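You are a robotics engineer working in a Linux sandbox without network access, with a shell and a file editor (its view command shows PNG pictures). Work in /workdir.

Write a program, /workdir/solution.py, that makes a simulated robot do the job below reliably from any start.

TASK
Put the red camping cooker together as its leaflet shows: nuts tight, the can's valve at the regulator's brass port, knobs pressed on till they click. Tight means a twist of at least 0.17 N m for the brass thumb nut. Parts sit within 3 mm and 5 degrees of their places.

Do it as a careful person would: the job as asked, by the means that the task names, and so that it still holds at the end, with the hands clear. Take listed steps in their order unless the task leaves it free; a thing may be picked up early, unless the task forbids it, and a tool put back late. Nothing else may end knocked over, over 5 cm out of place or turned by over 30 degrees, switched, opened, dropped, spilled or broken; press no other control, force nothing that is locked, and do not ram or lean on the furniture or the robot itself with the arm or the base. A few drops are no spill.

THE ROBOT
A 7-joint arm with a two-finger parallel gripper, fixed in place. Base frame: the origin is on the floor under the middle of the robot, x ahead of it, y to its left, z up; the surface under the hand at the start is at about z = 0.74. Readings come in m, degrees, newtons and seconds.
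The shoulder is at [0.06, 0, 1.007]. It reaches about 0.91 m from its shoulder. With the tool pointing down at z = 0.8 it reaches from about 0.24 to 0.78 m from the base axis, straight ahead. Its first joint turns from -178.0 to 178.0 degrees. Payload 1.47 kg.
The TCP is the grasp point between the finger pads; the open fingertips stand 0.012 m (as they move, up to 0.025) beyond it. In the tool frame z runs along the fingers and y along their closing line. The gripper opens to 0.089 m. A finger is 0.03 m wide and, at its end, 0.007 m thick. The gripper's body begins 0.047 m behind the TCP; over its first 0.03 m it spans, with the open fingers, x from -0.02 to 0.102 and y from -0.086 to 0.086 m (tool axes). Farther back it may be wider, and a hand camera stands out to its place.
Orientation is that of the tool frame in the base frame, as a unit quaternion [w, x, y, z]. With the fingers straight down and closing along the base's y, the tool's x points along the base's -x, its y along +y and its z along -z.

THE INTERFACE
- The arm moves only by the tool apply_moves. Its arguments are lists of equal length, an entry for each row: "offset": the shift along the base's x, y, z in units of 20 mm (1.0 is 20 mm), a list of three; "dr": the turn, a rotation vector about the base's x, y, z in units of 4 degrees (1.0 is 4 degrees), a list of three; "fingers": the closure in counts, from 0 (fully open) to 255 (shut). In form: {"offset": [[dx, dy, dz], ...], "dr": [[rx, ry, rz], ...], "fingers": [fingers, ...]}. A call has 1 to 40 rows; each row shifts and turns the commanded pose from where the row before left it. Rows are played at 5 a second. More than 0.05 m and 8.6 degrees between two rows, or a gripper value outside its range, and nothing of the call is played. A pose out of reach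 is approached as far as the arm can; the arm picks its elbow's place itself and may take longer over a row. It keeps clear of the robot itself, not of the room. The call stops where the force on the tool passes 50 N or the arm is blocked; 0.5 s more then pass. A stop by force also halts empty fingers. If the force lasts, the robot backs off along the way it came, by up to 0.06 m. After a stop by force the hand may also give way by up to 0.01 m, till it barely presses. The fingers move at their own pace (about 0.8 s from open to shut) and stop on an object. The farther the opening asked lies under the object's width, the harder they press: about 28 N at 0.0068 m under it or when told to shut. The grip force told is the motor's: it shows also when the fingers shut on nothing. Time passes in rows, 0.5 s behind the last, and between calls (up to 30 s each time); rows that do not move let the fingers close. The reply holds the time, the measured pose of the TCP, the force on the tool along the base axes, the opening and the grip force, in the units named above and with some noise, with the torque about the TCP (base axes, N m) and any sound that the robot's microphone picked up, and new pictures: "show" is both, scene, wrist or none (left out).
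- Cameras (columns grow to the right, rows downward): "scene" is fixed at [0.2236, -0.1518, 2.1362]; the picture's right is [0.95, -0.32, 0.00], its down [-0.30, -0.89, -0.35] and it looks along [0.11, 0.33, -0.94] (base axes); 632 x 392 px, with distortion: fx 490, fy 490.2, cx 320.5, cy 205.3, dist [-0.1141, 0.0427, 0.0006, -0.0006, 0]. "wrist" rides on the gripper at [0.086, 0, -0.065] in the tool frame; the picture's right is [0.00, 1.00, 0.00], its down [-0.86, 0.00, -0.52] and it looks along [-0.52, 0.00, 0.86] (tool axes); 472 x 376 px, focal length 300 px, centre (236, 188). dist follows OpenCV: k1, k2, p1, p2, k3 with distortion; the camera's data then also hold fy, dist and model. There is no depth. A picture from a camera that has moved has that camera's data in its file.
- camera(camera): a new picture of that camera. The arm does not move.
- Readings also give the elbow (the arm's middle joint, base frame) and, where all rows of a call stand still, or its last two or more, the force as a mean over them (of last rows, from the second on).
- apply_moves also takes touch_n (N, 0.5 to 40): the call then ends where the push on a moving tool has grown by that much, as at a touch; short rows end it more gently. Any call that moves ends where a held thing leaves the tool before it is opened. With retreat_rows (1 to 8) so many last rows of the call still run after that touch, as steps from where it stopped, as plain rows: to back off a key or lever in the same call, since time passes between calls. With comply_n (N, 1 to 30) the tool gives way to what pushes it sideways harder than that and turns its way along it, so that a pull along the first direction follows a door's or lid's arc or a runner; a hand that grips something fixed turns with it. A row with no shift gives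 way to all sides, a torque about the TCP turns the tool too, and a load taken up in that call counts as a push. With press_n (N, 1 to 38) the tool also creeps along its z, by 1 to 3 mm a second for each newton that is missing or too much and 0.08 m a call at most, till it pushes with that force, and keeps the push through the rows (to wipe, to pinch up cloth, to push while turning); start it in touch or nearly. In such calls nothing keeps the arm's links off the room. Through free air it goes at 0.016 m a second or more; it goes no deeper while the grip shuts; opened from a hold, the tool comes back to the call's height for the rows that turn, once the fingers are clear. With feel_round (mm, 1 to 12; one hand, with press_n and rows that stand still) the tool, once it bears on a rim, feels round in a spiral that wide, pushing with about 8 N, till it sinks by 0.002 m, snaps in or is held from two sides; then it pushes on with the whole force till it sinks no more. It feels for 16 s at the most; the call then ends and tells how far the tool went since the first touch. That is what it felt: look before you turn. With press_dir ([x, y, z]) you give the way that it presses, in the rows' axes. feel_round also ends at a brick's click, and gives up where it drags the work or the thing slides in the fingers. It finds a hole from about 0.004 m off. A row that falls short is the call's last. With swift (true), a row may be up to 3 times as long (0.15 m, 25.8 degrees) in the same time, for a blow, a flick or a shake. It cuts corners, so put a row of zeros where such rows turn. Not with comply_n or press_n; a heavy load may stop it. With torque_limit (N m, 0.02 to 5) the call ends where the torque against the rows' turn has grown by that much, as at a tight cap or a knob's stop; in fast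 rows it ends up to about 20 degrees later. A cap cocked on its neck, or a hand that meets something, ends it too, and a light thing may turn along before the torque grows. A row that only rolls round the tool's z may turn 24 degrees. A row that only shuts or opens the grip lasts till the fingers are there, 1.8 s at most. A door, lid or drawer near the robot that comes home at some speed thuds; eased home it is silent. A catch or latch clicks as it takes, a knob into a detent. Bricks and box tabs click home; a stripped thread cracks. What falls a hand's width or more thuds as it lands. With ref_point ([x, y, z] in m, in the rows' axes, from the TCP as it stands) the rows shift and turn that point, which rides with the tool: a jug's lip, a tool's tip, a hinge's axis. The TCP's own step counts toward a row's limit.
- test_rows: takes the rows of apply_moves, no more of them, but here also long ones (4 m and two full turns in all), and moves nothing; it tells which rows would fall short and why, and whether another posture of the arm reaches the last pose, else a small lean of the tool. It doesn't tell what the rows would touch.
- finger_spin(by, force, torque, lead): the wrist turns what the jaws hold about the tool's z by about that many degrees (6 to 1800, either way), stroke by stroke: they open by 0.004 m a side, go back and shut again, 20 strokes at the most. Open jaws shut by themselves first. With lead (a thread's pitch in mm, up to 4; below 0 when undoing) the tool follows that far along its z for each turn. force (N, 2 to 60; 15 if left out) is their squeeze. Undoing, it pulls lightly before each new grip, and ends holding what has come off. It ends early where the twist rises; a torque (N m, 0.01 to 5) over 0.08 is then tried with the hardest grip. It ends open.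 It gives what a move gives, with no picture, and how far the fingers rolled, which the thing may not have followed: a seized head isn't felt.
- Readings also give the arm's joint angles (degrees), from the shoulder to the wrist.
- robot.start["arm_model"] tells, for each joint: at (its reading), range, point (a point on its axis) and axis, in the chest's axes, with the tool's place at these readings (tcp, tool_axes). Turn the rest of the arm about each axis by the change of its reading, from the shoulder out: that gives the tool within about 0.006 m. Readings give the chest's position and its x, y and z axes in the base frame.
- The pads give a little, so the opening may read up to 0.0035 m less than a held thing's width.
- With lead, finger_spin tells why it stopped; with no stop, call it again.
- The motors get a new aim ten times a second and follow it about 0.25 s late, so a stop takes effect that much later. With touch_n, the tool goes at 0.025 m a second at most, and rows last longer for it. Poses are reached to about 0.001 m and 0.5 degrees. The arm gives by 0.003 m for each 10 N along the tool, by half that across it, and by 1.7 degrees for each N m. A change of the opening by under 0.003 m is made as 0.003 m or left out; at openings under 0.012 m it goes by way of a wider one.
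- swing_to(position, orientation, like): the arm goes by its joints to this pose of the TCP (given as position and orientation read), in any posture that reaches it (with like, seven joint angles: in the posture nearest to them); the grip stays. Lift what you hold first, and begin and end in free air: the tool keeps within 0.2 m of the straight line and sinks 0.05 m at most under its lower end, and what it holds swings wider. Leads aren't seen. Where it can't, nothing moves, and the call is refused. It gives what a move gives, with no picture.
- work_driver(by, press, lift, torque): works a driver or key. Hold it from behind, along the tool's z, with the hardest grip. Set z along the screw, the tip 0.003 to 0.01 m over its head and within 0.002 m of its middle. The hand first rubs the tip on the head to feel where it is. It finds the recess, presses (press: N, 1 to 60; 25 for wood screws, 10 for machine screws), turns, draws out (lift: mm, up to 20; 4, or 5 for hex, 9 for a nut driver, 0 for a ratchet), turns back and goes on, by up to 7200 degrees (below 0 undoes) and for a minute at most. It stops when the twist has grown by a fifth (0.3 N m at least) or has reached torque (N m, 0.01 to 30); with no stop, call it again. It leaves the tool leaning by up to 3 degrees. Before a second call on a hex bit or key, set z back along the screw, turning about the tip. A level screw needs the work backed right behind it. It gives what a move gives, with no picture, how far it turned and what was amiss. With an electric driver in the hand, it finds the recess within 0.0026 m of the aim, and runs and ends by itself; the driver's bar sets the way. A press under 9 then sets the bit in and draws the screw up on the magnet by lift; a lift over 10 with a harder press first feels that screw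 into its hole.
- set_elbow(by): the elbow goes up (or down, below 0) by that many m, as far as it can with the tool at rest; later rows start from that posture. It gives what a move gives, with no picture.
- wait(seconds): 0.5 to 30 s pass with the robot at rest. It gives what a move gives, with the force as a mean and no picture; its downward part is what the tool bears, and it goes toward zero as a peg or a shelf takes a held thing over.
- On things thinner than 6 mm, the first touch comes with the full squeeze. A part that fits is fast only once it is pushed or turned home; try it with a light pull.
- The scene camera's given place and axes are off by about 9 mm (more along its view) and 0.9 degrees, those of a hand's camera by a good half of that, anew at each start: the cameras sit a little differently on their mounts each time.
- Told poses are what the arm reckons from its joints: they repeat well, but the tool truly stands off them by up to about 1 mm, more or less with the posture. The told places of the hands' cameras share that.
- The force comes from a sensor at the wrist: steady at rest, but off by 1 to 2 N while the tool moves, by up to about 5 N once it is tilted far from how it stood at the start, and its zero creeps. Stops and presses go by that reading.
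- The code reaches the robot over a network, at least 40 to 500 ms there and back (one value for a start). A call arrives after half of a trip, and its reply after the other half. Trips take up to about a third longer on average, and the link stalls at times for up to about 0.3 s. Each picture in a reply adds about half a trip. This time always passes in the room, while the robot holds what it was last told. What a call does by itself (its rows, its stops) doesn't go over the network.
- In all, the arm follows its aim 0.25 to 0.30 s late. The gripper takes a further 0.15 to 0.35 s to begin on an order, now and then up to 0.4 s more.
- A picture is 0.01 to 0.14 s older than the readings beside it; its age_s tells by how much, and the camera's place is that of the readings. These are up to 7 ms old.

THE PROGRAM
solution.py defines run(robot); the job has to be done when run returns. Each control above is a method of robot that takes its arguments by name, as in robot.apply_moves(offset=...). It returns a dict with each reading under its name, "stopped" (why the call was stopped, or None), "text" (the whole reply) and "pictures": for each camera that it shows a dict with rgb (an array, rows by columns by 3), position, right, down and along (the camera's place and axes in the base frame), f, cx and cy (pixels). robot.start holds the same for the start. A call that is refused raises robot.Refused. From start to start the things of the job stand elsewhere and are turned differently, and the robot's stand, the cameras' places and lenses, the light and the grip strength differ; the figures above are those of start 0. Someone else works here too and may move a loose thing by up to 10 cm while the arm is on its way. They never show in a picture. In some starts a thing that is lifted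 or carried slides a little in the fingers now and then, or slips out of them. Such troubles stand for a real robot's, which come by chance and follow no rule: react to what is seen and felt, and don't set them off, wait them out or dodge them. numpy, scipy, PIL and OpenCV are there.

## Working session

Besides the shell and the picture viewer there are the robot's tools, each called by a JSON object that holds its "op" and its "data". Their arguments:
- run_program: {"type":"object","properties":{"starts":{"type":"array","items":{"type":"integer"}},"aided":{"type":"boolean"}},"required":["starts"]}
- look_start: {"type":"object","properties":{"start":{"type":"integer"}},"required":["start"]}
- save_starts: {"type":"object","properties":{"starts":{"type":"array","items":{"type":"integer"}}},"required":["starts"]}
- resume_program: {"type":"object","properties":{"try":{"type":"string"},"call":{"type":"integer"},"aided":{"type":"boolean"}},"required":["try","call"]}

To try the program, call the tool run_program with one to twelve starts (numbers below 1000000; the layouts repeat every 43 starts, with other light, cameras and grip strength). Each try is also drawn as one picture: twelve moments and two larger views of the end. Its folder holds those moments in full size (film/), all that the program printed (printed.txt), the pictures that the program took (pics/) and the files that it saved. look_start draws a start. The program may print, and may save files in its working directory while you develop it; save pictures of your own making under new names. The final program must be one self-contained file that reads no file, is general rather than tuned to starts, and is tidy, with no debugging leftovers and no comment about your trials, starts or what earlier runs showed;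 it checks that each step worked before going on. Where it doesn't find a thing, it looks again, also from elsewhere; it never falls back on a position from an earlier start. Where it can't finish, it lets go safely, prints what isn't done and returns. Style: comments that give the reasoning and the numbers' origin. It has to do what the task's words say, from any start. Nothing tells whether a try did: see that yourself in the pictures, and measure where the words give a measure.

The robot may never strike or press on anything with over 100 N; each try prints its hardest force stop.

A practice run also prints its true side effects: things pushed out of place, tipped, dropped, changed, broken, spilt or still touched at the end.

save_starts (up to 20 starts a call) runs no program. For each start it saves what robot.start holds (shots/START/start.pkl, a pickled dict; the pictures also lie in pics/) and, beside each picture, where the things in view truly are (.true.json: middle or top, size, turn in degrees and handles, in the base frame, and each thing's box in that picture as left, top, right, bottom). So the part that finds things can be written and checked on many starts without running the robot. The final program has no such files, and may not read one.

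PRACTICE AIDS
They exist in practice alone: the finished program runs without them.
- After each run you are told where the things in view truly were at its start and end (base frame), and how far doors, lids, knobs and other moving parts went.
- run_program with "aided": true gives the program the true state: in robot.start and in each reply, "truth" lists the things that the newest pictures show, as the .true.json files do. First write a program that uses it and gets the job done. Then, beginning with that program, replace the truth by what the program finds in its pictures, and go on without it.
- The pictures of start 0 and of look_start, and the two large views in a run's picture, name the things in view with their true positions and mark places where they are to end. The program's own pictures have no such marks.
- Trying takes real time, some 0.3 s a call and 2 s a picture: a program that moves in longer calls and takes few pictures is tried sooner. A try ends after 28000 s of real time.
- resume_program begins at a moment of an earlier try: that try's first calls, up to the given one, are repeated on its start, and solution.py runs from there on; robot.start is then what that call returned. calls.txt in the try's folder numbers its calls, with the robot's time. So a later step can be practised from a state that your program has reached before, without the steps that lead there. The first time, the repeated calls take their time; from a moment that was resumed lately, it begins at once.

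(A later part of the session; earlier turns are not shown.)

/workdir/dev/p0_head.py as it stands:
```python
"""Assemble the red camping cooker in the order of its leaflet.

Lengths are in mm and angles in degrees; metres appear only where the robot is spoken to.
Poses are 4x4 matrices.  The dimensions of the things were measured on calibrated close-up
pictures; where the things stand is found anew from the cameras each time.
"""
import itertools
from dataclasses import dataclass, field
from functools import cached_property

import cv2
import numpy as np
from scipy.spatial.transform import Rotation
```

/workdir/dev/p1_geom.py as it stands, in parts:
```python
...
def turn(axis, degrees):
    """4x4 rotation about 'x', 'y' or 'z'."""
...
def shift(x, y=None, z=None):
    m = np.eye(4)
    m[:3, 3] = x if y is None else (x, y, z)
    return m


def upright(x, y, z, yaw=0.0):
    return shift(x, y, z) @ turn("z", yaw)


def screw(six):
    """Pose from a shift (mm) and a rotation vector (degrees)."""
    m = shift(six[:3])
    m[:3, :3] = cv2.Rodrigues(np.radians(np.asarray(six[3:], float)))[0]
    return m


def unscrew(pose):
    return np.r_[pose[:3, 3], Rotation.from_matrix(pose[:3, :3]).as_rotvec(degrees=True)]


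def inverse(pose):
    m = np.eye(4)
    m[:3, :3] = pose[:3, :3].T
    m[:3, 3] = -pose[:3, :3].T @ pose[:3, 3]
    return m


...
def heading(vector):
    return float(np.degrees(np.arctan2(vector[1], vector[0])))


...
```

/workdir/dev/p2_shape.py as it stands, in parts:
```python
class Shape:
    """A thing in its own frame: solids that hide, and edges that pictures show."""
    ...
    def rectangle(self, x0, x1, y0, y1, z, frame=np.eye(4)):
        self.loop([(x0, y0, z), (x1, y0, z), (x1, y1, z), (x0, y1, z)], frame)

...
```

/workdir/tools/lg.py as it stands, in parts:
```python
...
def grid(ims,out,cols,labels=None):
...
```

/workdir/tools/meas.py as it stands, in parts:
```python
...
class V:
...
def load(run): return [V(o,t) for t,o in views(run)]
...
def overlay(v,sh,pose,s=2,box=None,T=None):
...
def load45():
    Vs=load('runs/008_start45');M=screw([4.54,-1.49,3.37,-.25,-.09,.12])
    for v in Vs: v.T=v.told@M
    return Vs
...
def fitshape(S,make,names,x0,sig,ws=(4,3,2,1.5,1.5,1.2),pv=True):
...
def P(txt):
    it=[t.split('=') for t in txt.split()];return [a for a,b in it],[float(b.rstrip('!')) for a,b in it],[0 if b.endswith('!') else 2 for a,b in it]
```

```bash
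cd /workdir; cat tools/lg.py tools/meas.py tools/sheet.py; cat dev/e2.py; python3 -c "
import pickle,json
s=pickle.load(open('shots/0/start.pkl','rb'))
print(s.keys()); print(s['arm_model']); print(open('shots/0/pics/000_scene.true.json').read()[:3000])"; ls shots/0/pics
```

```text
import pickle,cv2,numpy as np
def views(run):
    L=pickle.load(open(f'{run}/log.pkl','rb')); return [(o.get('tag',''),o) for o in L if 'wrist' in o.get('pictures',{})]
def grid(ims,out,cols,labels=None):
    h=max(i.shape[0] for i in ims);w=max(i.shape[1] for i in ims)
    rows=(len(ims)+cols-1)//cols
    S=np.zeros((rows*h,cols*w,3),np.uint8)
    for k,i in enumerate(ims):
        i=np.ascontiguousarray(i)
        if labels: cv2.putText(i,str(labels[k]),(3,14),0,0.5,(0,0,255),1)
        S[k//cols*h:k//cols*h+i.shape[0],k%cols*w:k%cols*w+i.shape[1]]=i
    cv2.imwrite(out,S[:,:,::-1])
def zoom(im,s,box=None):
    if box: im=im[box[1]:box[3],box[0]:box[2]]
    return cv2.resize(im,None,fx=s,fy=s,interpolation=cv2.INTER_CUBIC)
import sys;sys.path.insert(0,'tools')
from lg import *
exec(open("dev/p0_head.py").read()+open("dev/p1_geom.py").read())
class V:
    def __init__(s,o,tag=''):
        p=o['pictures']['wrist'];s.tag=tag;s.o=o;s.rgb=p['rgb'];s.f=p['f'];s.c=np.array([p['cx'],p['cy']])
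        s.told=np.eye(4);s.told[:3,:3]=Rotation.from_matrix(np.array([p['right'],p['down'],p['along']]).T).as_matrix();s.told[:3,3]=np.array(p['position'])*1000
        s.img=cv2.GaussianBlur(s.rgb.astype('f'),(0,0),0.6); s.T=s.told
    def proj(s,P,T=None):
        q=carry(inverse(s.T if T is None else T),P);return s.c+s.f*q[...,:2]/q[...,2:]
def load(run): return [V(o,t) for t,o in views(run)]
def rect(v,pose,z,xr,yr,res):
    X,Y=np.meshgrid(np.arange(xr[0],xr[1],res),np.arange(yr[1],yr[0],-res))
    uv=v.proj(carry(pose,np.stack([X,Y,X*0+z],-1))).astype('f')
    im=cv2.remap(v.rgb,uv[...,0],uv[...,1],cv2.INTER_CUBIC)
    return im
def ticks(im,xr,yr,res,step):
    for x in np.arange(np.ceil(xr[0]/step)*step,xr[1],step):
        u=int((x-xr[0])/res);cv2.line(im,(u,im.shape[0]-1),(u,im.shape[0]-8),(0,0,255));cv2.putText(im,f'{x:g}',(u-10,im.shape[0]-10),0,.35,(0,0,255))
    for y in np.arange(np.ceil(yr[0]/step)*step,yr[1],step):
        u=int((yr[1]-y)/res);cv2.line(im,(0,u),(8,u),(0,0,255));cv2.putText(im,f'{y:g}',(10,u+4),0,.35,(0,0,255))
    return im
exec(open('dev/p2_shape.py').read())
def samp(img,uv):
    uv=uv.astype('f');return cv2.remap(img,uv[...,0],uv[...,1],cv2.INTER_CUBIC,borderMode=cv2.BORDER_REPLICATE)
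def fingermask(v):
    m=np.zeros((376,472),np.uint8)
    cv2.fillPoly(m,[np.array([[0,345],[62,252],[92,252],[114,315],[75,376],[0,376]]),np.array([[472,345],[395,252],[355,252],[336,315],[380,376],[472,376]])],1)
    m[:4]=1;m[-4:]=1;m[:,:4]=1;m[:,-4:]=1
    return m
def okuv(v,uv):
    m=fingermask(v);u=np.clip(uv[...,0].round().astype(int),0,471);w=np.clip(uv[...,1].round().astype(int),0,375);return m[w,u]==0
def peaks(v,uv,n,w):
    t=np.arange(-w-1,w+1.01,.5)
    pr=samp(v.img,uv[:,None]+n[:,None]*t[None,:,None])
    g=np.linalg.norm(pr[:,2:]-pr[:,:-2],axis=2);t=t[1:-1]
    ispk=(g[:,1:-1]>=g[:,:-2])&(g[:,1:-1]>g[:,2:])
    sc=np.sqrt(g[:,1:-1])*ispk*np.exp(-.5*(t[1:-1]/(w*.7))**2);k=sc.argmax(1)+1;i=np.arange(len(uv))
    a,b,c=g[i,k-1],g[i,k],g[i,k+1]
    off=t[k]+.25*(a-c)/np.minimum(a-2*b+c,-1e-6)
    return off,(b*b/(b*b+100))*(sc.max(1)>0)
def bundle(Vs,build,x0,sig,ws=(6,4,3,2,1.5,1.5,1.5),verbose=True):
    """build(x,k)->(list of (P,T) in world for view k given eye), mount"""
    x=np.array(x0,float);sig=np.array(sig,float);free=np.where(sig>0)[0]
    for w in ws:
        H=np.diag(1/sig[free]**2);g=(np.array(x0)-x)[free]/sig[free]**2;st=[]
        outs=[build(x)]+[build(x+np.eye(len(x))[j]*1e-3) for j in free]
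        for k,v in enumerate(Vs):
            def pr(o,vis=None):
                sh,pose,cam=o;T=cam(v,k);eye=carry(inverse(pose),T[:3,3])
                hid=sh.hides;sh.hides=lambda p,e:np.zeros(len(p),bool);P,Tn=sh.edges(eye);sh.hides=hid
                if vis is None: vis=~hid(P,eye)
                if len(vis)!=len(P): return None,None,None
                return v.proj(carry(pose,P[vis]),T),v.proj(carry(pose,P[vis]+.1*Tn[vis]),T),vis
            uv,u2,vis=pr(outs[0]);d=u2-uv;d/=np.linalg.norm(d,axis=1)[:,None];n=np.c_[-d[:,1],d[:,0]]
            ok=okuv(v,uv)
            if ok.sum()<5: continue
            off,wt=peaks(v,uv[ok],n[ok],w);wt=wt/(1+(off/(w/4))**2)
            J=[]
            for o in outs[1:]:
                u=pr(o,vis)[0];J.append(((u-uv)*n).sum(1)[ok]/1e-3 if u is not None else off*0)
            J=np.array(J).T
            H+=J.T@(J*wt[:,None]);g+=J.T@(wt*off);st.append(np.sqrt((wt*off**2).sum()/wt.sum()))
        x[free]+=np.linalg.solve(H,g)
    if verbose: print('rms',np.round(st,2))
    return x
def overlay(v,sh,pose,s=2,box=None,T=None):
    T=v.T if T is None else T
    P,_=sh.edges(carry(inverse(pose),T[:3,3]));uv=v.proj(carry(pose,P),T)
    if box=='auto':
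        c=(uv.min(0)+uv.max(0))/2;h=(uv.max(0)-uv.min(0)).max()/2+8;s=s/(2*h);box=[c[0]-h,c[1]-h,c[0]+h,c[1]+h]
    if box is None: box=[0,0,472,376]
    M=np.array([[s,0,-box[0]*s],[0,s,-box[1]*s]],float)
    im=cv2.warpAffine(v.rgb,M,(int((box[2]-box[0])*s),int((box[3]-box[1])*s)),flags=cv2.INTER_CUBIC)
    for u in (uv-box[:2])*s:
        if abs(u).max()<1e4: cv2.circle(im,(int(u[0]*16),int(u[1]*16)),14,(0,255,255),-1,cv2.LINE_AA,4)
    return im
def ck_basic():
    s=Shape(4.1);top=76
    s.block(-145,145,-118,118,6,top,edges='top');s.block(-101,11,-39,73,6,top,sign=-1,edges='top');s.block(57,142.5,-74,115.5,6,top,sign=-1,edges='')
    s.line((57,-74,top),(57,115,top));s.line((57,-74,top),(142,-74,top));return s
def load45():
    Vs=load('runs/008_start45');M=screw([4.54,-1.49,3.37,-.25,-.09,.12])
    for v in Vs: v.T=v.told@M
    return Vs
C45=upright(514.86,-80.89,740,-91.59)
def rz_map(Vs,pose,rr,zr,res=.25,vis=None):
    """edge strength of circles (r,z) about pose's z axis"""
    R,Z=np.meshgrid(np.arange(*rr,res),np.arange(zr[1],zr[0],-res));acc=0*R
    a=np.linspace(0,2*np.pi,48,endpoint=False)
    for v in Vs:
        gx,gy=cv2.Sobel(v.img,-1,1,0,ksize=1)/2,cv2.Sobel(v.img,-1,0,1,ksize=1)/2
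        for t in a:
            P=np.stack([R*np.cos(t),R*np.sin(t),Z],-1);uv=v.proj(carry(pose,P));d=v.proj(carry(pose,P+[-.1*np.sin(t),.1*np.cos(t),0]))-uv
            d/=np.linalg.norm(d,axis=-1)[...,None]
            g=np.linalg.norm(samp(gx,uv)*-d[...,1:]+samp(gy,uv)*d[...,:1],axis=-1);acc+=np.sqrt(g)*okuv(v,uv)
    acc/=acc.max();return R,Z,acc
def fitshape(S,make,names,x0,sig,ws=(4,3,2,1.5,1.5,1.2),pv=True):
    def build(x):
        s,pose=make(dict(zip(names,x)));return s,pose,lambda v,k:v.T
    x=bundle(S,build,x0,sig,ws=ws,verbose=not pv)
    if pv:
        for it in range(2):
            s,pose,_=build(x)
            for v in S:
                T0=v.T.copy();d=bundle([v],lambda y:(s,pose,lambda v,k:T0@shift(y[0],y[1],0)),[0,0],[.6,.6],ws=(2,1.5),verbose=False);v.T=T0@shift(d[0],d[1],0)
            x=bundle(S,build,x,sig,ws=(1.5,1.2,1.2),verbose=it==1)
    print(dict(zip(names,np.round(x,2).tolist())));return build(x)[:2]
def P(txt):
    it=[t.split('=') for t in txt.split()];return [a for a,b in it],[float(b.rstrip('!')) for a,b in it],[0 if b.endswith('!') else 2 for a,b in it]
import sys,cv2,numpy as np
def sheet(files,out,cols=3,scale=1,crop=None):
    ims=[]
    for f in files:
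        im=cv2.imread(f)
        if crop: im=im[crop[1]:crop[3],crop[0]:crop[2]]
        im=cv2.resize(im,None,fx=scale,fy=scale,interpolation=cv2.INTER_CUBIC if scale>1 else cv2.INTER_AREA)
        cv2.putText(im,f[-28:],(3,12),0,0.4,(0,255,255),1)
        ims.append(im)
    h=max(i.shape[0] for i in ims);w=max(i.shape[1] for i in ims)
    rows=(len(ims)+cols-1)//cols
    S=np.zeros((rows*h,cols*w,3),np.uint8)
    for k,i in enumerate(ims): S[k//cols*h:k//cols*h+i.shape[0],k%cols*w:k%cols*w+i.shape[1]]=i
    cv2.imwrite(out,S)
if __name__=='__main__':
    out,cols,scale=sys.argv[1],int(sys.argv[2]),float(sys.argv[3])
    crop=None;fs=sys.argv[4:]
    if ',' in fs[0]: crop=list(map(int,fs[0].split(',')));fs=fs[1:]
    sheet(fs,out,cols,scale,crop)
def run(robot):
    a = Arm(robot); k = Kin(robot.start)
    def swing(p,yaw,pitch=0):
        p=np.array(p,float);psi=wrap(yaw-azi(p));q,e=k.ik(p,down(yaw,pitch),psi)
        if e>1e-3 or q[3]<48 or q[3]>176: print('skip',np.round(q)); return None
        o=a.take(robot.swing_to(position=list(p),orientation=R_quat(down(yaw,pitch)),like=list(q)))
        a.p,a.R,a.yaw,a.pitch=p,down(yaw,pitch),azi(p)+psi,pitch
        return o
    def see(name, t, views):
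        for d,y,pit in views:
            R = down(y, pit); along = R @ np.array([-0.5167, 0, 0.8562])
            p = np.asarray(t) - along * d - R @ CAM_T
            if a.p[2]<0.93: a.go([a.p[0],a.p[1],0.93])
            if not swing([p[0],p[1],max(p[2],0.93)],y,pit): continue
            o=a.go(p,hold=2,show='wrist'); o['tag']=name
    c=[0.514,-0.08,0.81]
    see('cooker',c,[(0.33,0,-31),(0.33,90,-31),(0.33,-90,-31),(0.3,90,0),(0.3,0,0),(0.3,-90,0),(0.3,150,0),(0.25,-150,0),(0.3,150,25)])
    see('well',[0.53,-0.035,0.81],[(0.19,-90,-31),(0.19,-90,0),(0.19,0,0),(0.19,140,0)])
    see('bay',[0.53,-0.18,0.81],[(0.2,0,-31),(0.2,0,-10),(0.2,90,-15),(0.2,-90,-15)])
    see('panel',[0.42,-0.14,0.815],[(0.16,0,-31),(0.17,90,10),(0.17,135,20)])
    see('panel',[0.42,0.0,0.815],[(0.16,0,-31),(0.17,90,10)])
    see('burner',[0.499,0.151,0.775],[(0.16,0,-31),(0.17,90,10),(0.2,90,30),(0.17,0,0)])
    see('flame',[0.62,0.151,0.75],[(0.16,0,-31),(0.17,90,10),(0.2,110,40)])
    see('guard',[0.575,0.29,0.755],[(0.17,0,-31),(0.18,90,10),(0.2,120,30)])
    see('plate',[0.35,0.24,0.745],[(0.2,90,-31),(0.2,90,0),(0.22,90,25),(0.2,0,0)])
    see('socket',[0.405,0.295,0.745],[(0.14,45,-31),(0.15,135,0),(0.15,45,0),(0.17,135,30)])
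    see('top',[0.296,0.028,0.75],[(0.16,0,-31),(0.17,90,10),(0.2,90,40)])
    see('nut',[0.322,-0.084,0.75],[(0.14,0,-31),(0.15,90,10),(0.17,90,30)])
    see('rack',[0.364,-0.307,0.775],[(0.19,0,-31),(0.19,0,0),(0.19,-90,0)])
    see('arm',[0.427,-0.307,0.775],[(0.17,0,20)])
    see('reg',[0.301,-0.396,0.77],[(0.16,-21,-31),(0.17,-21,15),(0.17,-111,15),(0.19,-21,30)])
    see('knobs',[0.39,-0.44,0.75],[(0.16,-21,-31),(0.18,-21,20)])
    see('can',[0.563,-0.454,0.77],[(0.19,-11,-31),(0.19,-101,0),(0.19,79,10),(0.22,110,0),(0.2,169,10)])
    see('cover',[0.618,-0.3,0.75],[(0.21,-6,-31),(0.21,-96,20),(0.21,-96,40)])
    a.save()
dict_keys(['stopped', 'text', 't', 'position', 'orientation', 'wrist_force', 'wrist_torque', 'finger_gap', 'grip_force', 'joint angles', 'elbow', 'chest position', 'chest axes', 'pictures', 'arm_model'])
{'at': [39.4, -5.08, 0.12, 103.92, 0.02, 81.18, -140.5], 'range': [[-175.0, 175.0], [-116.0, 118.0], [-175.0, 175.0], [-3.0, 181.0], [-175.0, 175.0], [-95.0, 178.0], [-175.0, 175.0]], 'point': [[0.06, 0.0, 0.0], [0.06, 0.0, 0.0], [0.04, -0.0165, 0.2919], [0.0803, 0.0168, 0.2965], [0.3506, 0.2398, 0.3204], [0.3506, 0.2398, 0.3204], [0.4092, 0.2881, 0.2234]], 'axis': [[0.0, 0.0, 1.0], [-0.6347, 0.7727, 0.0], [-0.0684, -0.0562, 0.9961], [-0.6364, 0.7714, -0.0002], [0.7622, 0.6288, -0.1537], [-0.6363, 0.7714, 0.0001], [-0.0003, -0.0002, -1.0]], 'slides': [False, False, False, False, False, False, False], 'tcp': [0.4091, 0.2881, 0.0736], 'tool_axes': [[-1.0, -0.0004, 0.0003], [-0.0004, 1.0, -0.0002], [-0.0003, -0.0002, -1.0]]}
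{"time_s": 0.0, "things": [{"name": "red camping cooker", "centre": [0.456, 0.359, 0.784], "size": [0.29, 0.236, 0.089], "yaw": -39.0, "tilt": 0, "foot_top_z": [0.74, 0.829], "box": [286, 155, 399, 245]}, {"name": "burner body", "centre": [0.28, 0.506, 0.767], "size": [0.054, 0.054, 0.054], "yaw": 65.0, "tilt": 0, "foot_top_z": [0.74, 0.794], "box": [261, 155, 279, 174]}, {"name": "brass flame ring", "centre": [0.223, 0.257, 0.749], "size": [0.052, 0.052, 0.019], "yaw": -50.0, "tilt": 0, "foot_top_z": [0.74, 0.759], "box": [275, 241, 285, 255]}, {"name": "black burner top", "centre": [0.327, 0.204, 0.748], "size": [0.056, 0.056, 0.017], "yaw": -70.0, "tilt": 0, "foot_top_z": [0.74, 0.757], "box": [306, 244, 325, 262]}, {"name": "steel drip plate", "centre": [0.133, 0.444, 0.748], "size": [0.176, 0.176, 0.017], "yaw": 130.0, "tilt": 0, "foot_top_z": [0.74, 0.757], "box": [191, 165, 265, 231]}, {"name": "wind guard ring", "centre": [0.23, 0.638, 0.754], "size": [0.092, 0.092, 0.028], "yaw": -142.0, "tilt": 0, "foot_top_z": [0.74, 0.768], "box": [229, 122, 259, 152]}, {"name": "black pan arm", "centre": [0.439, 0.045, 0.774], "size": [0.055, 0.004, 0.044], "yaw": -45.0, "tilt": 0, "foot_top_z": [0.752, 0.796], "box": [363, 284, 381, 296]}, {"name": "black pan arm", "centre": [0.469, 0.075, 0.774], "size": [0.055, 0.004, 0.044], "yaw": -45.0, "tilt": 0, "foot_top_z": [0.752, 0.796], "box": [369, 271, 387, 283]}, {"name": "black pan arm", "centre": [0.499, 0.105, 0.774], "size": [0.055, 0.004, 0.044], "yaw": -45.0, "tilt": 0, "foot_top_z": [0.752, 0.796], "box": [375, 258, 393, 269]}, {"name": "black pan arm", "centre": [0.528, 0.134, 0.774], "size": [0.055, 0.004, 0.044], "yaw": -45.0, "tilt": 0, "foot_top_z": [0.752, 0.796], "box": [381, 245, 399, 257]}, {"name": "gas regulator",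 "centre": [0.495, -0.007, 0.767], "size": [0.036, 0.03, 0.054], "yaw": 40.0, "tilt": 0, "foot_top_z": [0.74, 0.794], "box": [388, 293, 405, 312]}, {"name": "slim butane can", "centre": [0.773, 0.168, 0.771], "size": [0.05, 0.05, 0.137], "yaw": -28.0, "tilt": 90, "foot_top_z": [0.746, 0.796], "box": [450, 192, 470, 238]}, {"name": "red bay cover", "centre": [0.688, 0.273, 0.753], "size": [0.09, 0.194, 0.026], "yaw": -45.0, "tilt": 0, "foot_top_z": [0.74, 0.766], "box": [394, 164, 444, 229]}, {"name": "brass thumb nut", "centre": [0.309, 0.117, 0.751], "size": [0.025, 0.024, 0.022], "yaw": -146.0, "tilt": 0, "foot_top_z": [0.74, 0.762], "box": [315, 277, 323, 287]}, {"name": "brass thumb nut", "centre": [0.405, 0.172, 0.751], "size": [0.025, 0.024, 0.022], "yaw": -85.0, "tilt": 0, "foot_top_z": [0.74, 0.762], "box": [340, 250, 349, 259]}, {"name": "black gas knob", "centre": [0.628, 0.059, 0.75], "size": [0.034, 0.034, 0.02], "yaw": -30.0, "tilt": 0, "foot_top_z": [0.74, 0.76], "box": [422, 260, 436, 274]}]}
000_scene.json
000_scene.png
000_scene.true.json
000_wrist.json
000_wrist.png
000_wrist.true.json
```

View /workdir/start0/pics/000_scene.png

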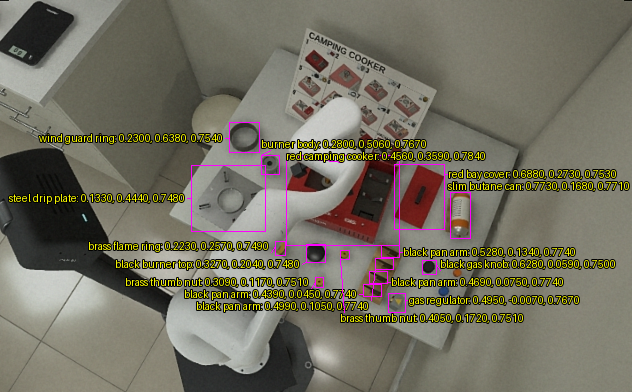

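```bash
cd /workdir; python3 tools/sheet.py v/a.png 4 0.62 $(for i in 1 2 3 4 5 6 7 8 9 10 11 12 13 14 15 16; do echo shots/$i/pics/000_scene.png; done); python3 - <<'E'
import pickle,json,numpy as np
for n in range(43):
    s=pickle.load(open(f'shots/{n}/start.pkl','rb'))
    T={}
    for c in('scene','wrist'):
        for t in json.load(open(f'shots/{n}/pics/000_{c}.true.json'))['things']: T[t['name']]=t
    c=T['red camping cooker'];a=T.get('black pan arm',{})
    print(n,np.round(np.array(s['position'])*1000).astype(int),np.round(np.array(c['centre'][:2])*1000).astype(int),c['yaw'],a.get('yaw'),np.round(s['pictures']['scene']['position'],2),np.round(s['chest position'],3)[2], len(T))
E
```

```text
0 [ 409  288 1080] [456 359] -39.0 -45.0 [ 0.22 -0.15  2.14] 1.007 12
1 [ 282  445 1067] [442 428] 134.0 -48.0 [ 0.23 -0.03  2.21] 1.007 12
2 [ 424  184 1074] [514 -80] -92.0 -90.0 [ 0.24 -0.07  1.86] 1.007 12
3 [ 445 -128 1063] [551  24] -91.0 -90.0 [0.03 0.71 1.38] 1.007 12
4 [ 413 -339 1062] [505 -70] -90.0 -91.0 [0.05 0.47 1.58] 1.007 12
5 [ 388  -57 1052] [518 375] -35.0 -50.0 [0.13 0.25 1.81] 1.007 12
6 [ 391 -130 1056] [548 372] -43.0 -48.0 [0.41 0.02 1.8 ] 1.007 12
7 [ 170  316 1058] [528 305] -46.0 -47.0 [-0.41  0.36  1.17] 1.007 12
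8 [ 178  354 1057] [491 305] -46.0 -44.0 [ 0.41 -0.08  1.8 ] 1.007 12
9 [ 372  383 1071] [564 319] 48.0 -48.0 [ 0.38 -0.22  2.15] 1.007 12
10 [ 431 -315 1013] [490   0] -3.0 -90.0 [0.24 0.16 1.82] 1.007 12
11 [ 462 -114 1080] [460 365] -45.0 -43.0 [0.13 0.11 1.79] 1.007 12
12 [ 460 -267 1105] [551  26] -93.0 -89.0 [0.24 0.2  1.8 ] 1.007 12
13 [ 253 -441 1034] [ 524 -102] -90.0 -91.0 [0.19 0.01 1.83] 1.007 12
14 [ 251  319 1077] [540 377] -42.0 -46.0 [0.46 0.04 1.84] 1.007 12
15 [ 441  -87 1055] [ 499 -175] -91.0 -86.0 [ 0.23 -0.21  1.86] 1.007 12
16 [ 362  340 1107] [501 400] -49.0 -45.0 [0.28 0.18 1.84] 1.007 12
17 [ 426   39 1076] [528 291] -39.0 -43.0 [0.42 0.04 1.82] 1.007 12
18 [ 432  187 1074] [400 433] -143.0 -41.0 [-0.13  0.64  1.65] 1.007 12
19 [ 300  395 1044] [439 319] -44.0 -42.0 [0.38 0.01 1.83] 1.007 12
20 [ 386 -267 1063] [558 -71] -177.0 -86.0 [-0.03  0.69  1.84] 1.007 12
21 [ 392    5 1077] [413 430] -146.0 -45.0 [0.19 0.23 1.86] 1.007 12
22 [ 257  384 1083] [522 428] -36.0 -45.0 [0.34 0.04 1.8 ] 1.007 12
23 [ 407  -16 1069] [544 -65] -90.0 -92.0 [-0.21  0.82  1.57] 1.007 12
24 [ 207  334 1080] [383 420] -46.0 -49.0 [0.26 0.21 1.84] 1.007 12
25 [ 183  448 1109] [526 414] -46.0 -45.0 [0.44 0.13 1.82] 1.007 12
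26 [ 337 -299 1089] [505 -70] -90.0 -97.0 [0.23 0.08 1.84] 1.007 12
27 [ 398   67 1106] [542 -72] -90.0 -89.0 [ 0.17 -0.3   1.8 ] 1.007 13
28 [ 261  329 1038] [475 382] 135.0 -45.0 [0.18 0.01 2.16] 1.007 12
29 [ 368  135 1104] [475 423] -45.0 -40.0 [ 0.27 -0.04  2.17] 1.007 12
30 [ 481   76 1073] [510 -33] -91.0 -90.0 [ 0.29 -0.02  1.83] 1.007 13
31 [ 456  -80 1023] [502  67] -90.0 -90.0 [0.21 0.37 1.78] 1.007 12
32 [ 395  196 1059] [488  13] -90.0 -81.0 [ 0.24 -0.32  1.79] 1.007 12
33 [ 308 -298 1098] [552 -63] -84.0 -86.0 [0.16 0.09 1.81] 1.007 12
34 [ 146  442 1087] [376 396] -46.0 -43.0 [0.21 0.19 1.83] 1.007 12
35 [ 402  222 1056] [481 464] -50.0 -45.0 [0.54 0.08 1.81] 1.007 12
36 [ 242 -344 1062] [505 -70] -90.0 -89.0 [0.24 0.12 1.82] 1.007 12
37 [ 266 -358 1082] [ 505 -120] -90.0 -94.0 [0.26 0.17 1.77] 1.007 12
38 [ 392   -2 1079] [499 335] -51.0 -45.0 [0.44 0.01 1.84] 1.007 12
39 [ 430  317 1063] [371 414] -45.0 -43.0 [0.34 0.   1.81] 1.007 12
40 [ 418   56 1040] [459 377] -54.0 -48.0 [0.41 0.02 1.85] 1.007 12
41 [ 206  388 1093] [501 364] -135.0 -40.0 [0.37 0.14 1.87] 1.007 12
42 [ 451 -286 1016] [ 504 -115] -98.0 -90.0 [0.29 0.38 1.68] 1.007 13
```

View /workdir/v/a.png

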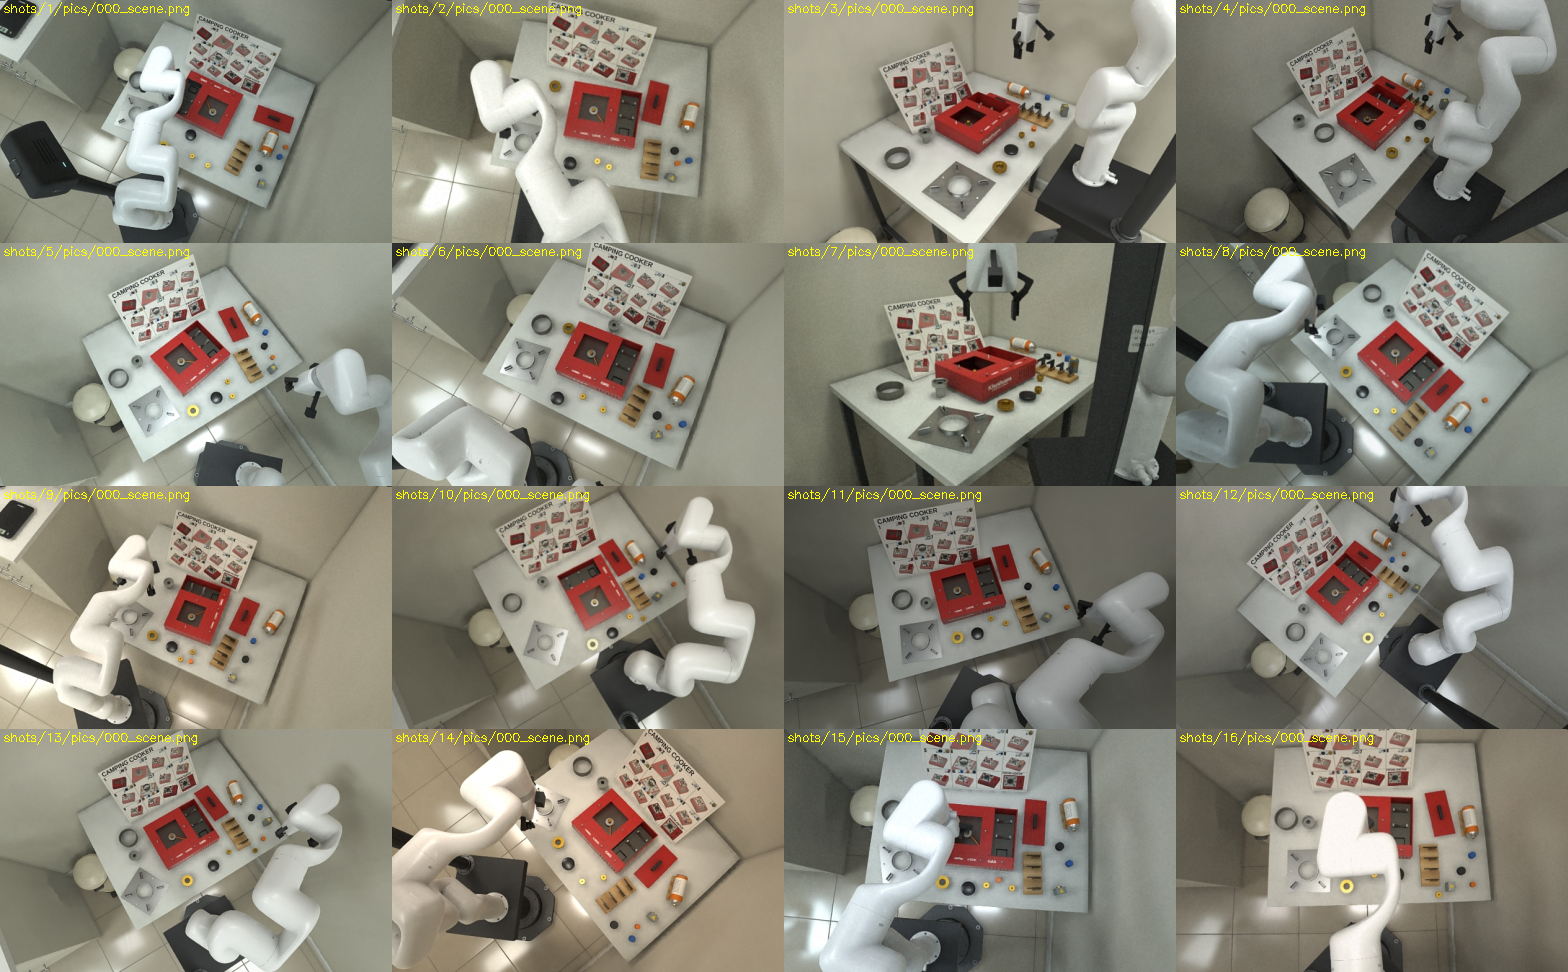

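```bash
cd /workdir; cat /tmp/m8.py; ls runs/005_start45/pics | head -40; python3 tools/sheet.py v/a.png 4 0.7 $(ls runs/005_start45/pics/*wrist.png | head -12)
```

```text
exec(open('tools/meas.py').read())
V5=load('runs/008_start45');M=screw([4.54,-1.49,3.37,-.25,-.09,.12])
for v in V5: v.T=v.told@M
Vs=load('runs/007_start45')
import glob,json
class W(V):
    def __init__(s,f):
        p=json.load(open(f[:-4]+'.json'));p['rgb']=cv2.imread(f)[:,:,::-1].copy();V.__init__(s,{'pictures':{'wrist':p}});s.T=s.told@M
L=[W(f) for f in sorted(glob.glob('runs/005_start45/pics/*wrist.png'))[1:]]
def mk(p):
    s=Shape(4.37);F=turn('x',90-p['lean']);s.rectangle(-p['w'],p['w'],p['b'],p['h'],0,F);return s,upright(p['x'],p['y'],740,p['yaw'])
s,pose=fitshape(L+V5[1:9],mk,*P('x=705 y=-13 yaw=-98 lean=21 w=208 b=0! h=320')[:2],[20,20,5,5,20,0,20],ws=(25,20,15,10,8,6,4,3,2),pv=False)
grid([overlay(L[0],s,pose,1.5),overlay(V5[4],s,pose,1.5)],'v/a.png',2)
000_scene.json
000_scene.png
000_wrist.json
000_wrist.png
002_wrist.json
002_wrist.png
003_wrist.json
003_wrist.png
005_wrist.json
005_wrist.png
006_wrist.json
006_wrist.png
007_wrist.json
007_wrist.png
009_wrist.json
009_wrist.png
010_wrist.json
010_wrist.png
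011_wrist.json
011_wrist.png
013_wrist.json
013_wrist.png
014_wrist.json
014_wrist.png
015_wrist.json
015_wrist.png
017_wrist.json
017_wrist.png
018_wrist.json
018_wrist.png
```

View /workdir/v/a.png

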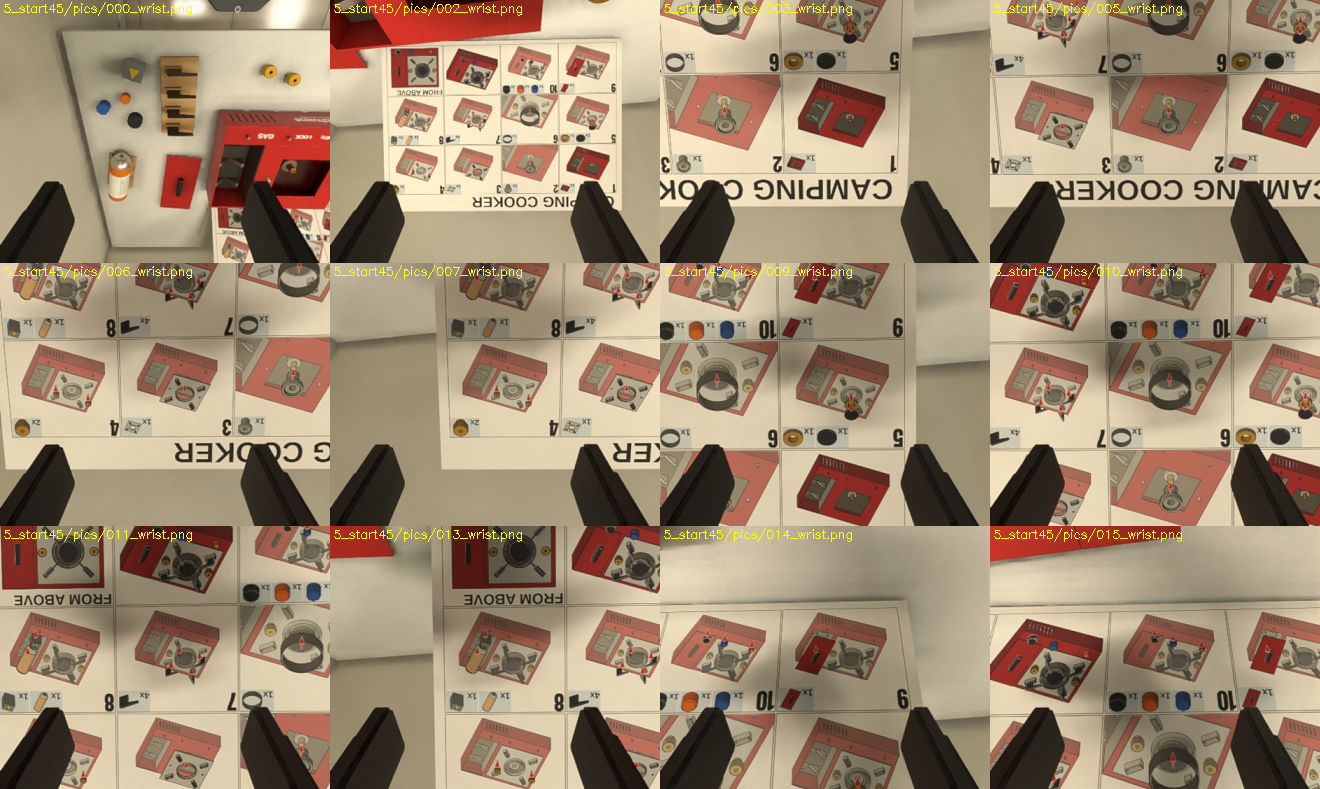

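```bash
cd /workdir; cat > /tmp/m9.py <<'E'
exec(open('tools/meas.py').read())
import glob,json
M=screw([4.54,-1.49,3.37,-.25,-.09,.12])
class W(V):
    def __init__(s,f):
        p=json.load(open(f[:-4]+'.json'));p['rgb']=cv2.imread(f)[:,:,::-1].copy();V.__init__(s,{'pictures':{'wrist':p}});s.T=s.told@M
g=lambda n:W(f'runs/005_start45/pics/{n:03d}_wrist.png')
def tri(obs):
    A=np.zeros((3,3));b=np.zeros(3)
    for n,uv in obs:
        v=g(n);d=v.T[:3,:3]@np.r_[(np.array(uv)-v.c)/v.f,1];d/=np.linalg.norm(d);Pm=np.eye(3)-np.outer(d,d);A+=Pm;b+=Pm@v.T[:3,3]
    return np.linalg.solve(A,b)
TL=tri([(2,(417,300)),(3,(354,294))]);TR=tri([(6,(8.6,294)),(7,(160,294))]);BL=tri([(2,(417,56)),(14,(351,106))])
print(TL,TR,BL,np.linalg.norm(TL-TR),np.linalg.norm(TL-BL))
L=[W(f) for f in sorted(glob.glob('runs/005_start45/pics/*wrist.png'))[1:]]
def mk(p):
    s=Shape(4.37);F=turn('x',90-p['lean']);s.rectangle(-p['w'],p['w'],p['b'],p['h'],0,F);return s,upright(p['x'],p['y'],740,p['yaw'])
mid=BL+(TR-TL)/2;lean=90-np.degrees(np.arcsin((TL-BL)[2]/np.linalg.norm(TL-BL)))
s,pose=fitshape(L,mk,*P(f'x={mid[0]} y={mid[1]} yaw={heading(TR-TL)} lean={lean} w={np.linalg.norm(TL-TR)/2} b=0 h={np.linalg.norm(TL-BL)}')[:2],[20,20,5,5,20,3,20],ws=(6,4,3,2,2),pv=False)
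V5=load45()
grid([overlay(L[0],s,pose,1.2),overlay(V5[4],s,pose,1.2),overlay(V5[1],s,pose,1.2)],'v/a.png',3)
E
python3 /tmp/m9.py
```

```text
[ 873.96206819  193.78834021 1005.81240748] [ 819.62375766 -224.49050241 1005.5140169 ] [716.12744871 205.298902   756.75584833] 421.79370694219915 295.08207297742064
rms [0.62 0.41 0.56 0.68 0.82 0.43 0.57 0.65 0.75 0.65 0.57]
{'x': 690.25, 'y': -3.11, 'yaw': -97.99, 'lean': 29.55, 'w': 207.54, 'b': 0.41, 'h': 288.31}
```

View /workdir/v/a.png

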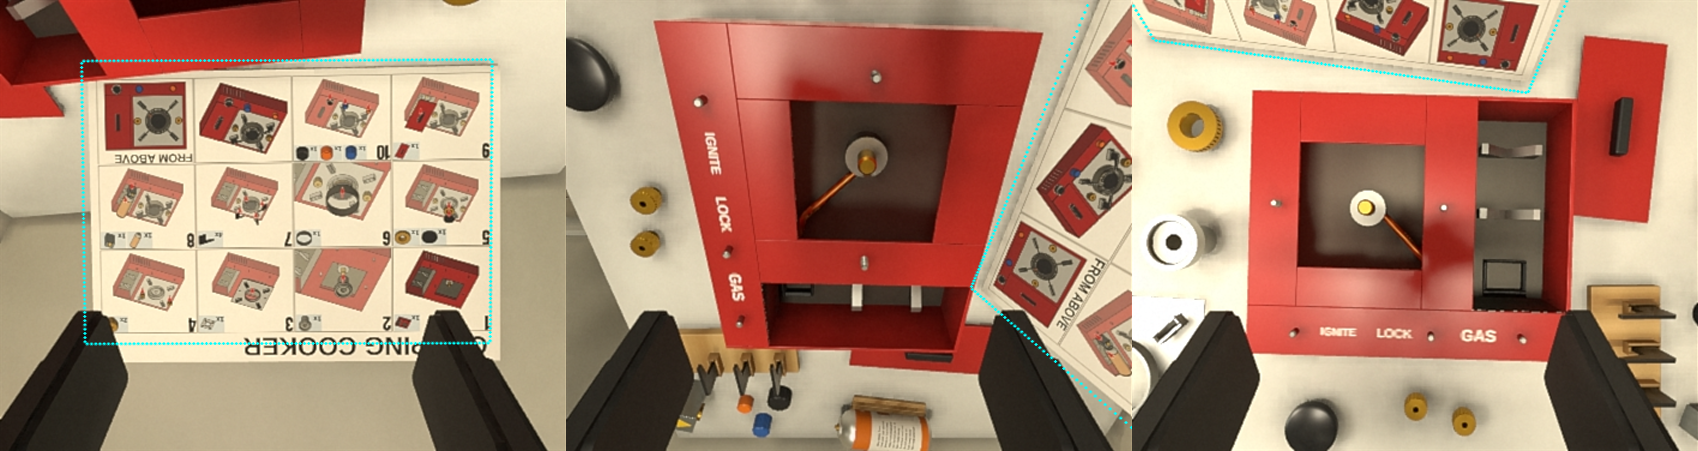

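```bash
cd /workdir
python3 - <<'E'
import sys,pickle,numpy as np
exec(open("dev/p0_head.py").read()+open("dev/p1_geom.py").read())
for n in (0,1,2,3,7,20,45):
    s=pickle.load(open(f'shots/{n}/start.pkl','rb'));p=s['pictures']['wrist']
    T=shift(1000*np.array(s['position']));T[:3,:3]=Rotation.from_quat(np.roll(s['orientation'],-1)).as_matrix()
    C=shift(1000*np.array(p['position']));C[:3,:3]=np.array([p['right'],p['down'],p['along']]).T
    print(n,np.round(unscrew(inverse(T)@C),2),p['f'],p['cx'],p['cy'],p['rgb'].shape,s['orientation'],[k for k in p], s['finger_gap'])
L=pickle.load(open('runs/008_start45/log.pkl','rb'))
print(L[5]['text']);print(L[6]['text'])
E
```

```text
0 [ 86.5   -0.8  -65.1  -24.37 -24.38  87.53] 299.5 236.0 188.0 (376, 472, 3) [0.0, 0.0, 1.0, 0.0] ['position', 'right', 'down', 'along', 'f', 'cx', 'cy', 'age_s', 'rgb'] 0.0887
1 [ 85.6   -0.87 -65.1  -24.35 -24.45  87.56] 299.5 236.0 188.0 (376, 472, 3) [0.0, 0.001, 1.0, 0.0] ['position', 'right', 'down', 'along', 'f', 'cx', 'cy', 'age_s', 'rgb'] 0.0888
2 [ 86.7    0.5  -65.   -24.5  -24.29  87.57] 299.5 236.0 188.0 (376, 472, 3) [0.0, 0.001, 1.0, -0.001] ['position', 'right', 'down', 'along', 'f', 'cx', 'cy', 'age_s', 'rgb'] 0.0887
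3 [ 85.77  -0.2  -64.77 -24.29 -24.44  87.57] 299.5 236.0 188.0 (376, 472, 3) [0.001, 0.0, 1.0, 0.0] ['position', 'right', 'down', 'along', 'f', 'cx', 'cy', 'age_s', 'rgb'] 0.0889
7 [ 85.9   -0.9  -65.2  -24.3  -24.33  87.55] 299.5 236.0 188.0 (376, 472, 3) [0.0, 0.0, 1.0, 0.0] ['position', 'right', 'down', 'along', 'f', 'cx', 'cy', 'age_s', 'rgb'] 0.0889
20 [ 87.2   -0.2  -65.   -24.45 -24.36  87.6 ] 299.5 236.0 188.0 (376, 472, 3) [0.0, 0.0, 1.0, 0.0] ['position', 'right', 'down', 'along', 'f', 'cx', 'cy', 'age_s', 'rgb'] 0.0888
45 [ 86.1   -0.7  -65.1  -24.42 -24.48  87.48] 299.5 236.0 188.0 (376, 472, 3) [0.0, 0.0, 1.0, 0.0] ['position', 'right', 'down', 'along', 'f', 'cx', 'cy', 'age_s', 'rgb'] 0.0888
t: 16.1
position: [0.5145, -0.0405, 1.0399]
orientation: [-0.188, -0.681, 0.682, -0.19]
wrist_force: [0.0, -0.1, 0.1]
wrist_torque: [0.0, 0.01, 0.01]
finger_gap: 0.0888
grip_force: 0.1
joint angles: [1.2, -2.8, 8.4, 111.8, -30.9, 78.4, 108.1]
elbow: [0.0981, 0.0079, 1.3019]
chest position: [0.0002, 0.0001, 1.0071]
chest axes: [[1.0, 0.0, 0.0], [0.0, 1.0, 0.0], [0.0, 0.0, 1.0]]
t: 17.4
position: [0.5145, -0.0408, 1.0398]
orientation: [-0.188, -0.681, 0.682, -0.189]
wrist_force: [0.1, -0.2, 0.0]
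mean force: [-0.02, -0.06, 0.06]
wrist_torque: [0.01, 0.02, 0.0]
finger_gap: 0.0888
grip_force: 0.0
joint angles: [1.2, -2.8, 8.4, 111.8, -30.9, 78.4, 108.0]
elbow: [0.0981, 0.0079, 1.3019]
joints allow a turn about the tool's z of: [60.0, -280.0]
chest position: [0.0002, 0.0001, 1.0071]
chest axes: [[1.0, 0.0, 0.0], [0.0, 1.0, 0.0], [0.0, 0.0, 1.0]]
```

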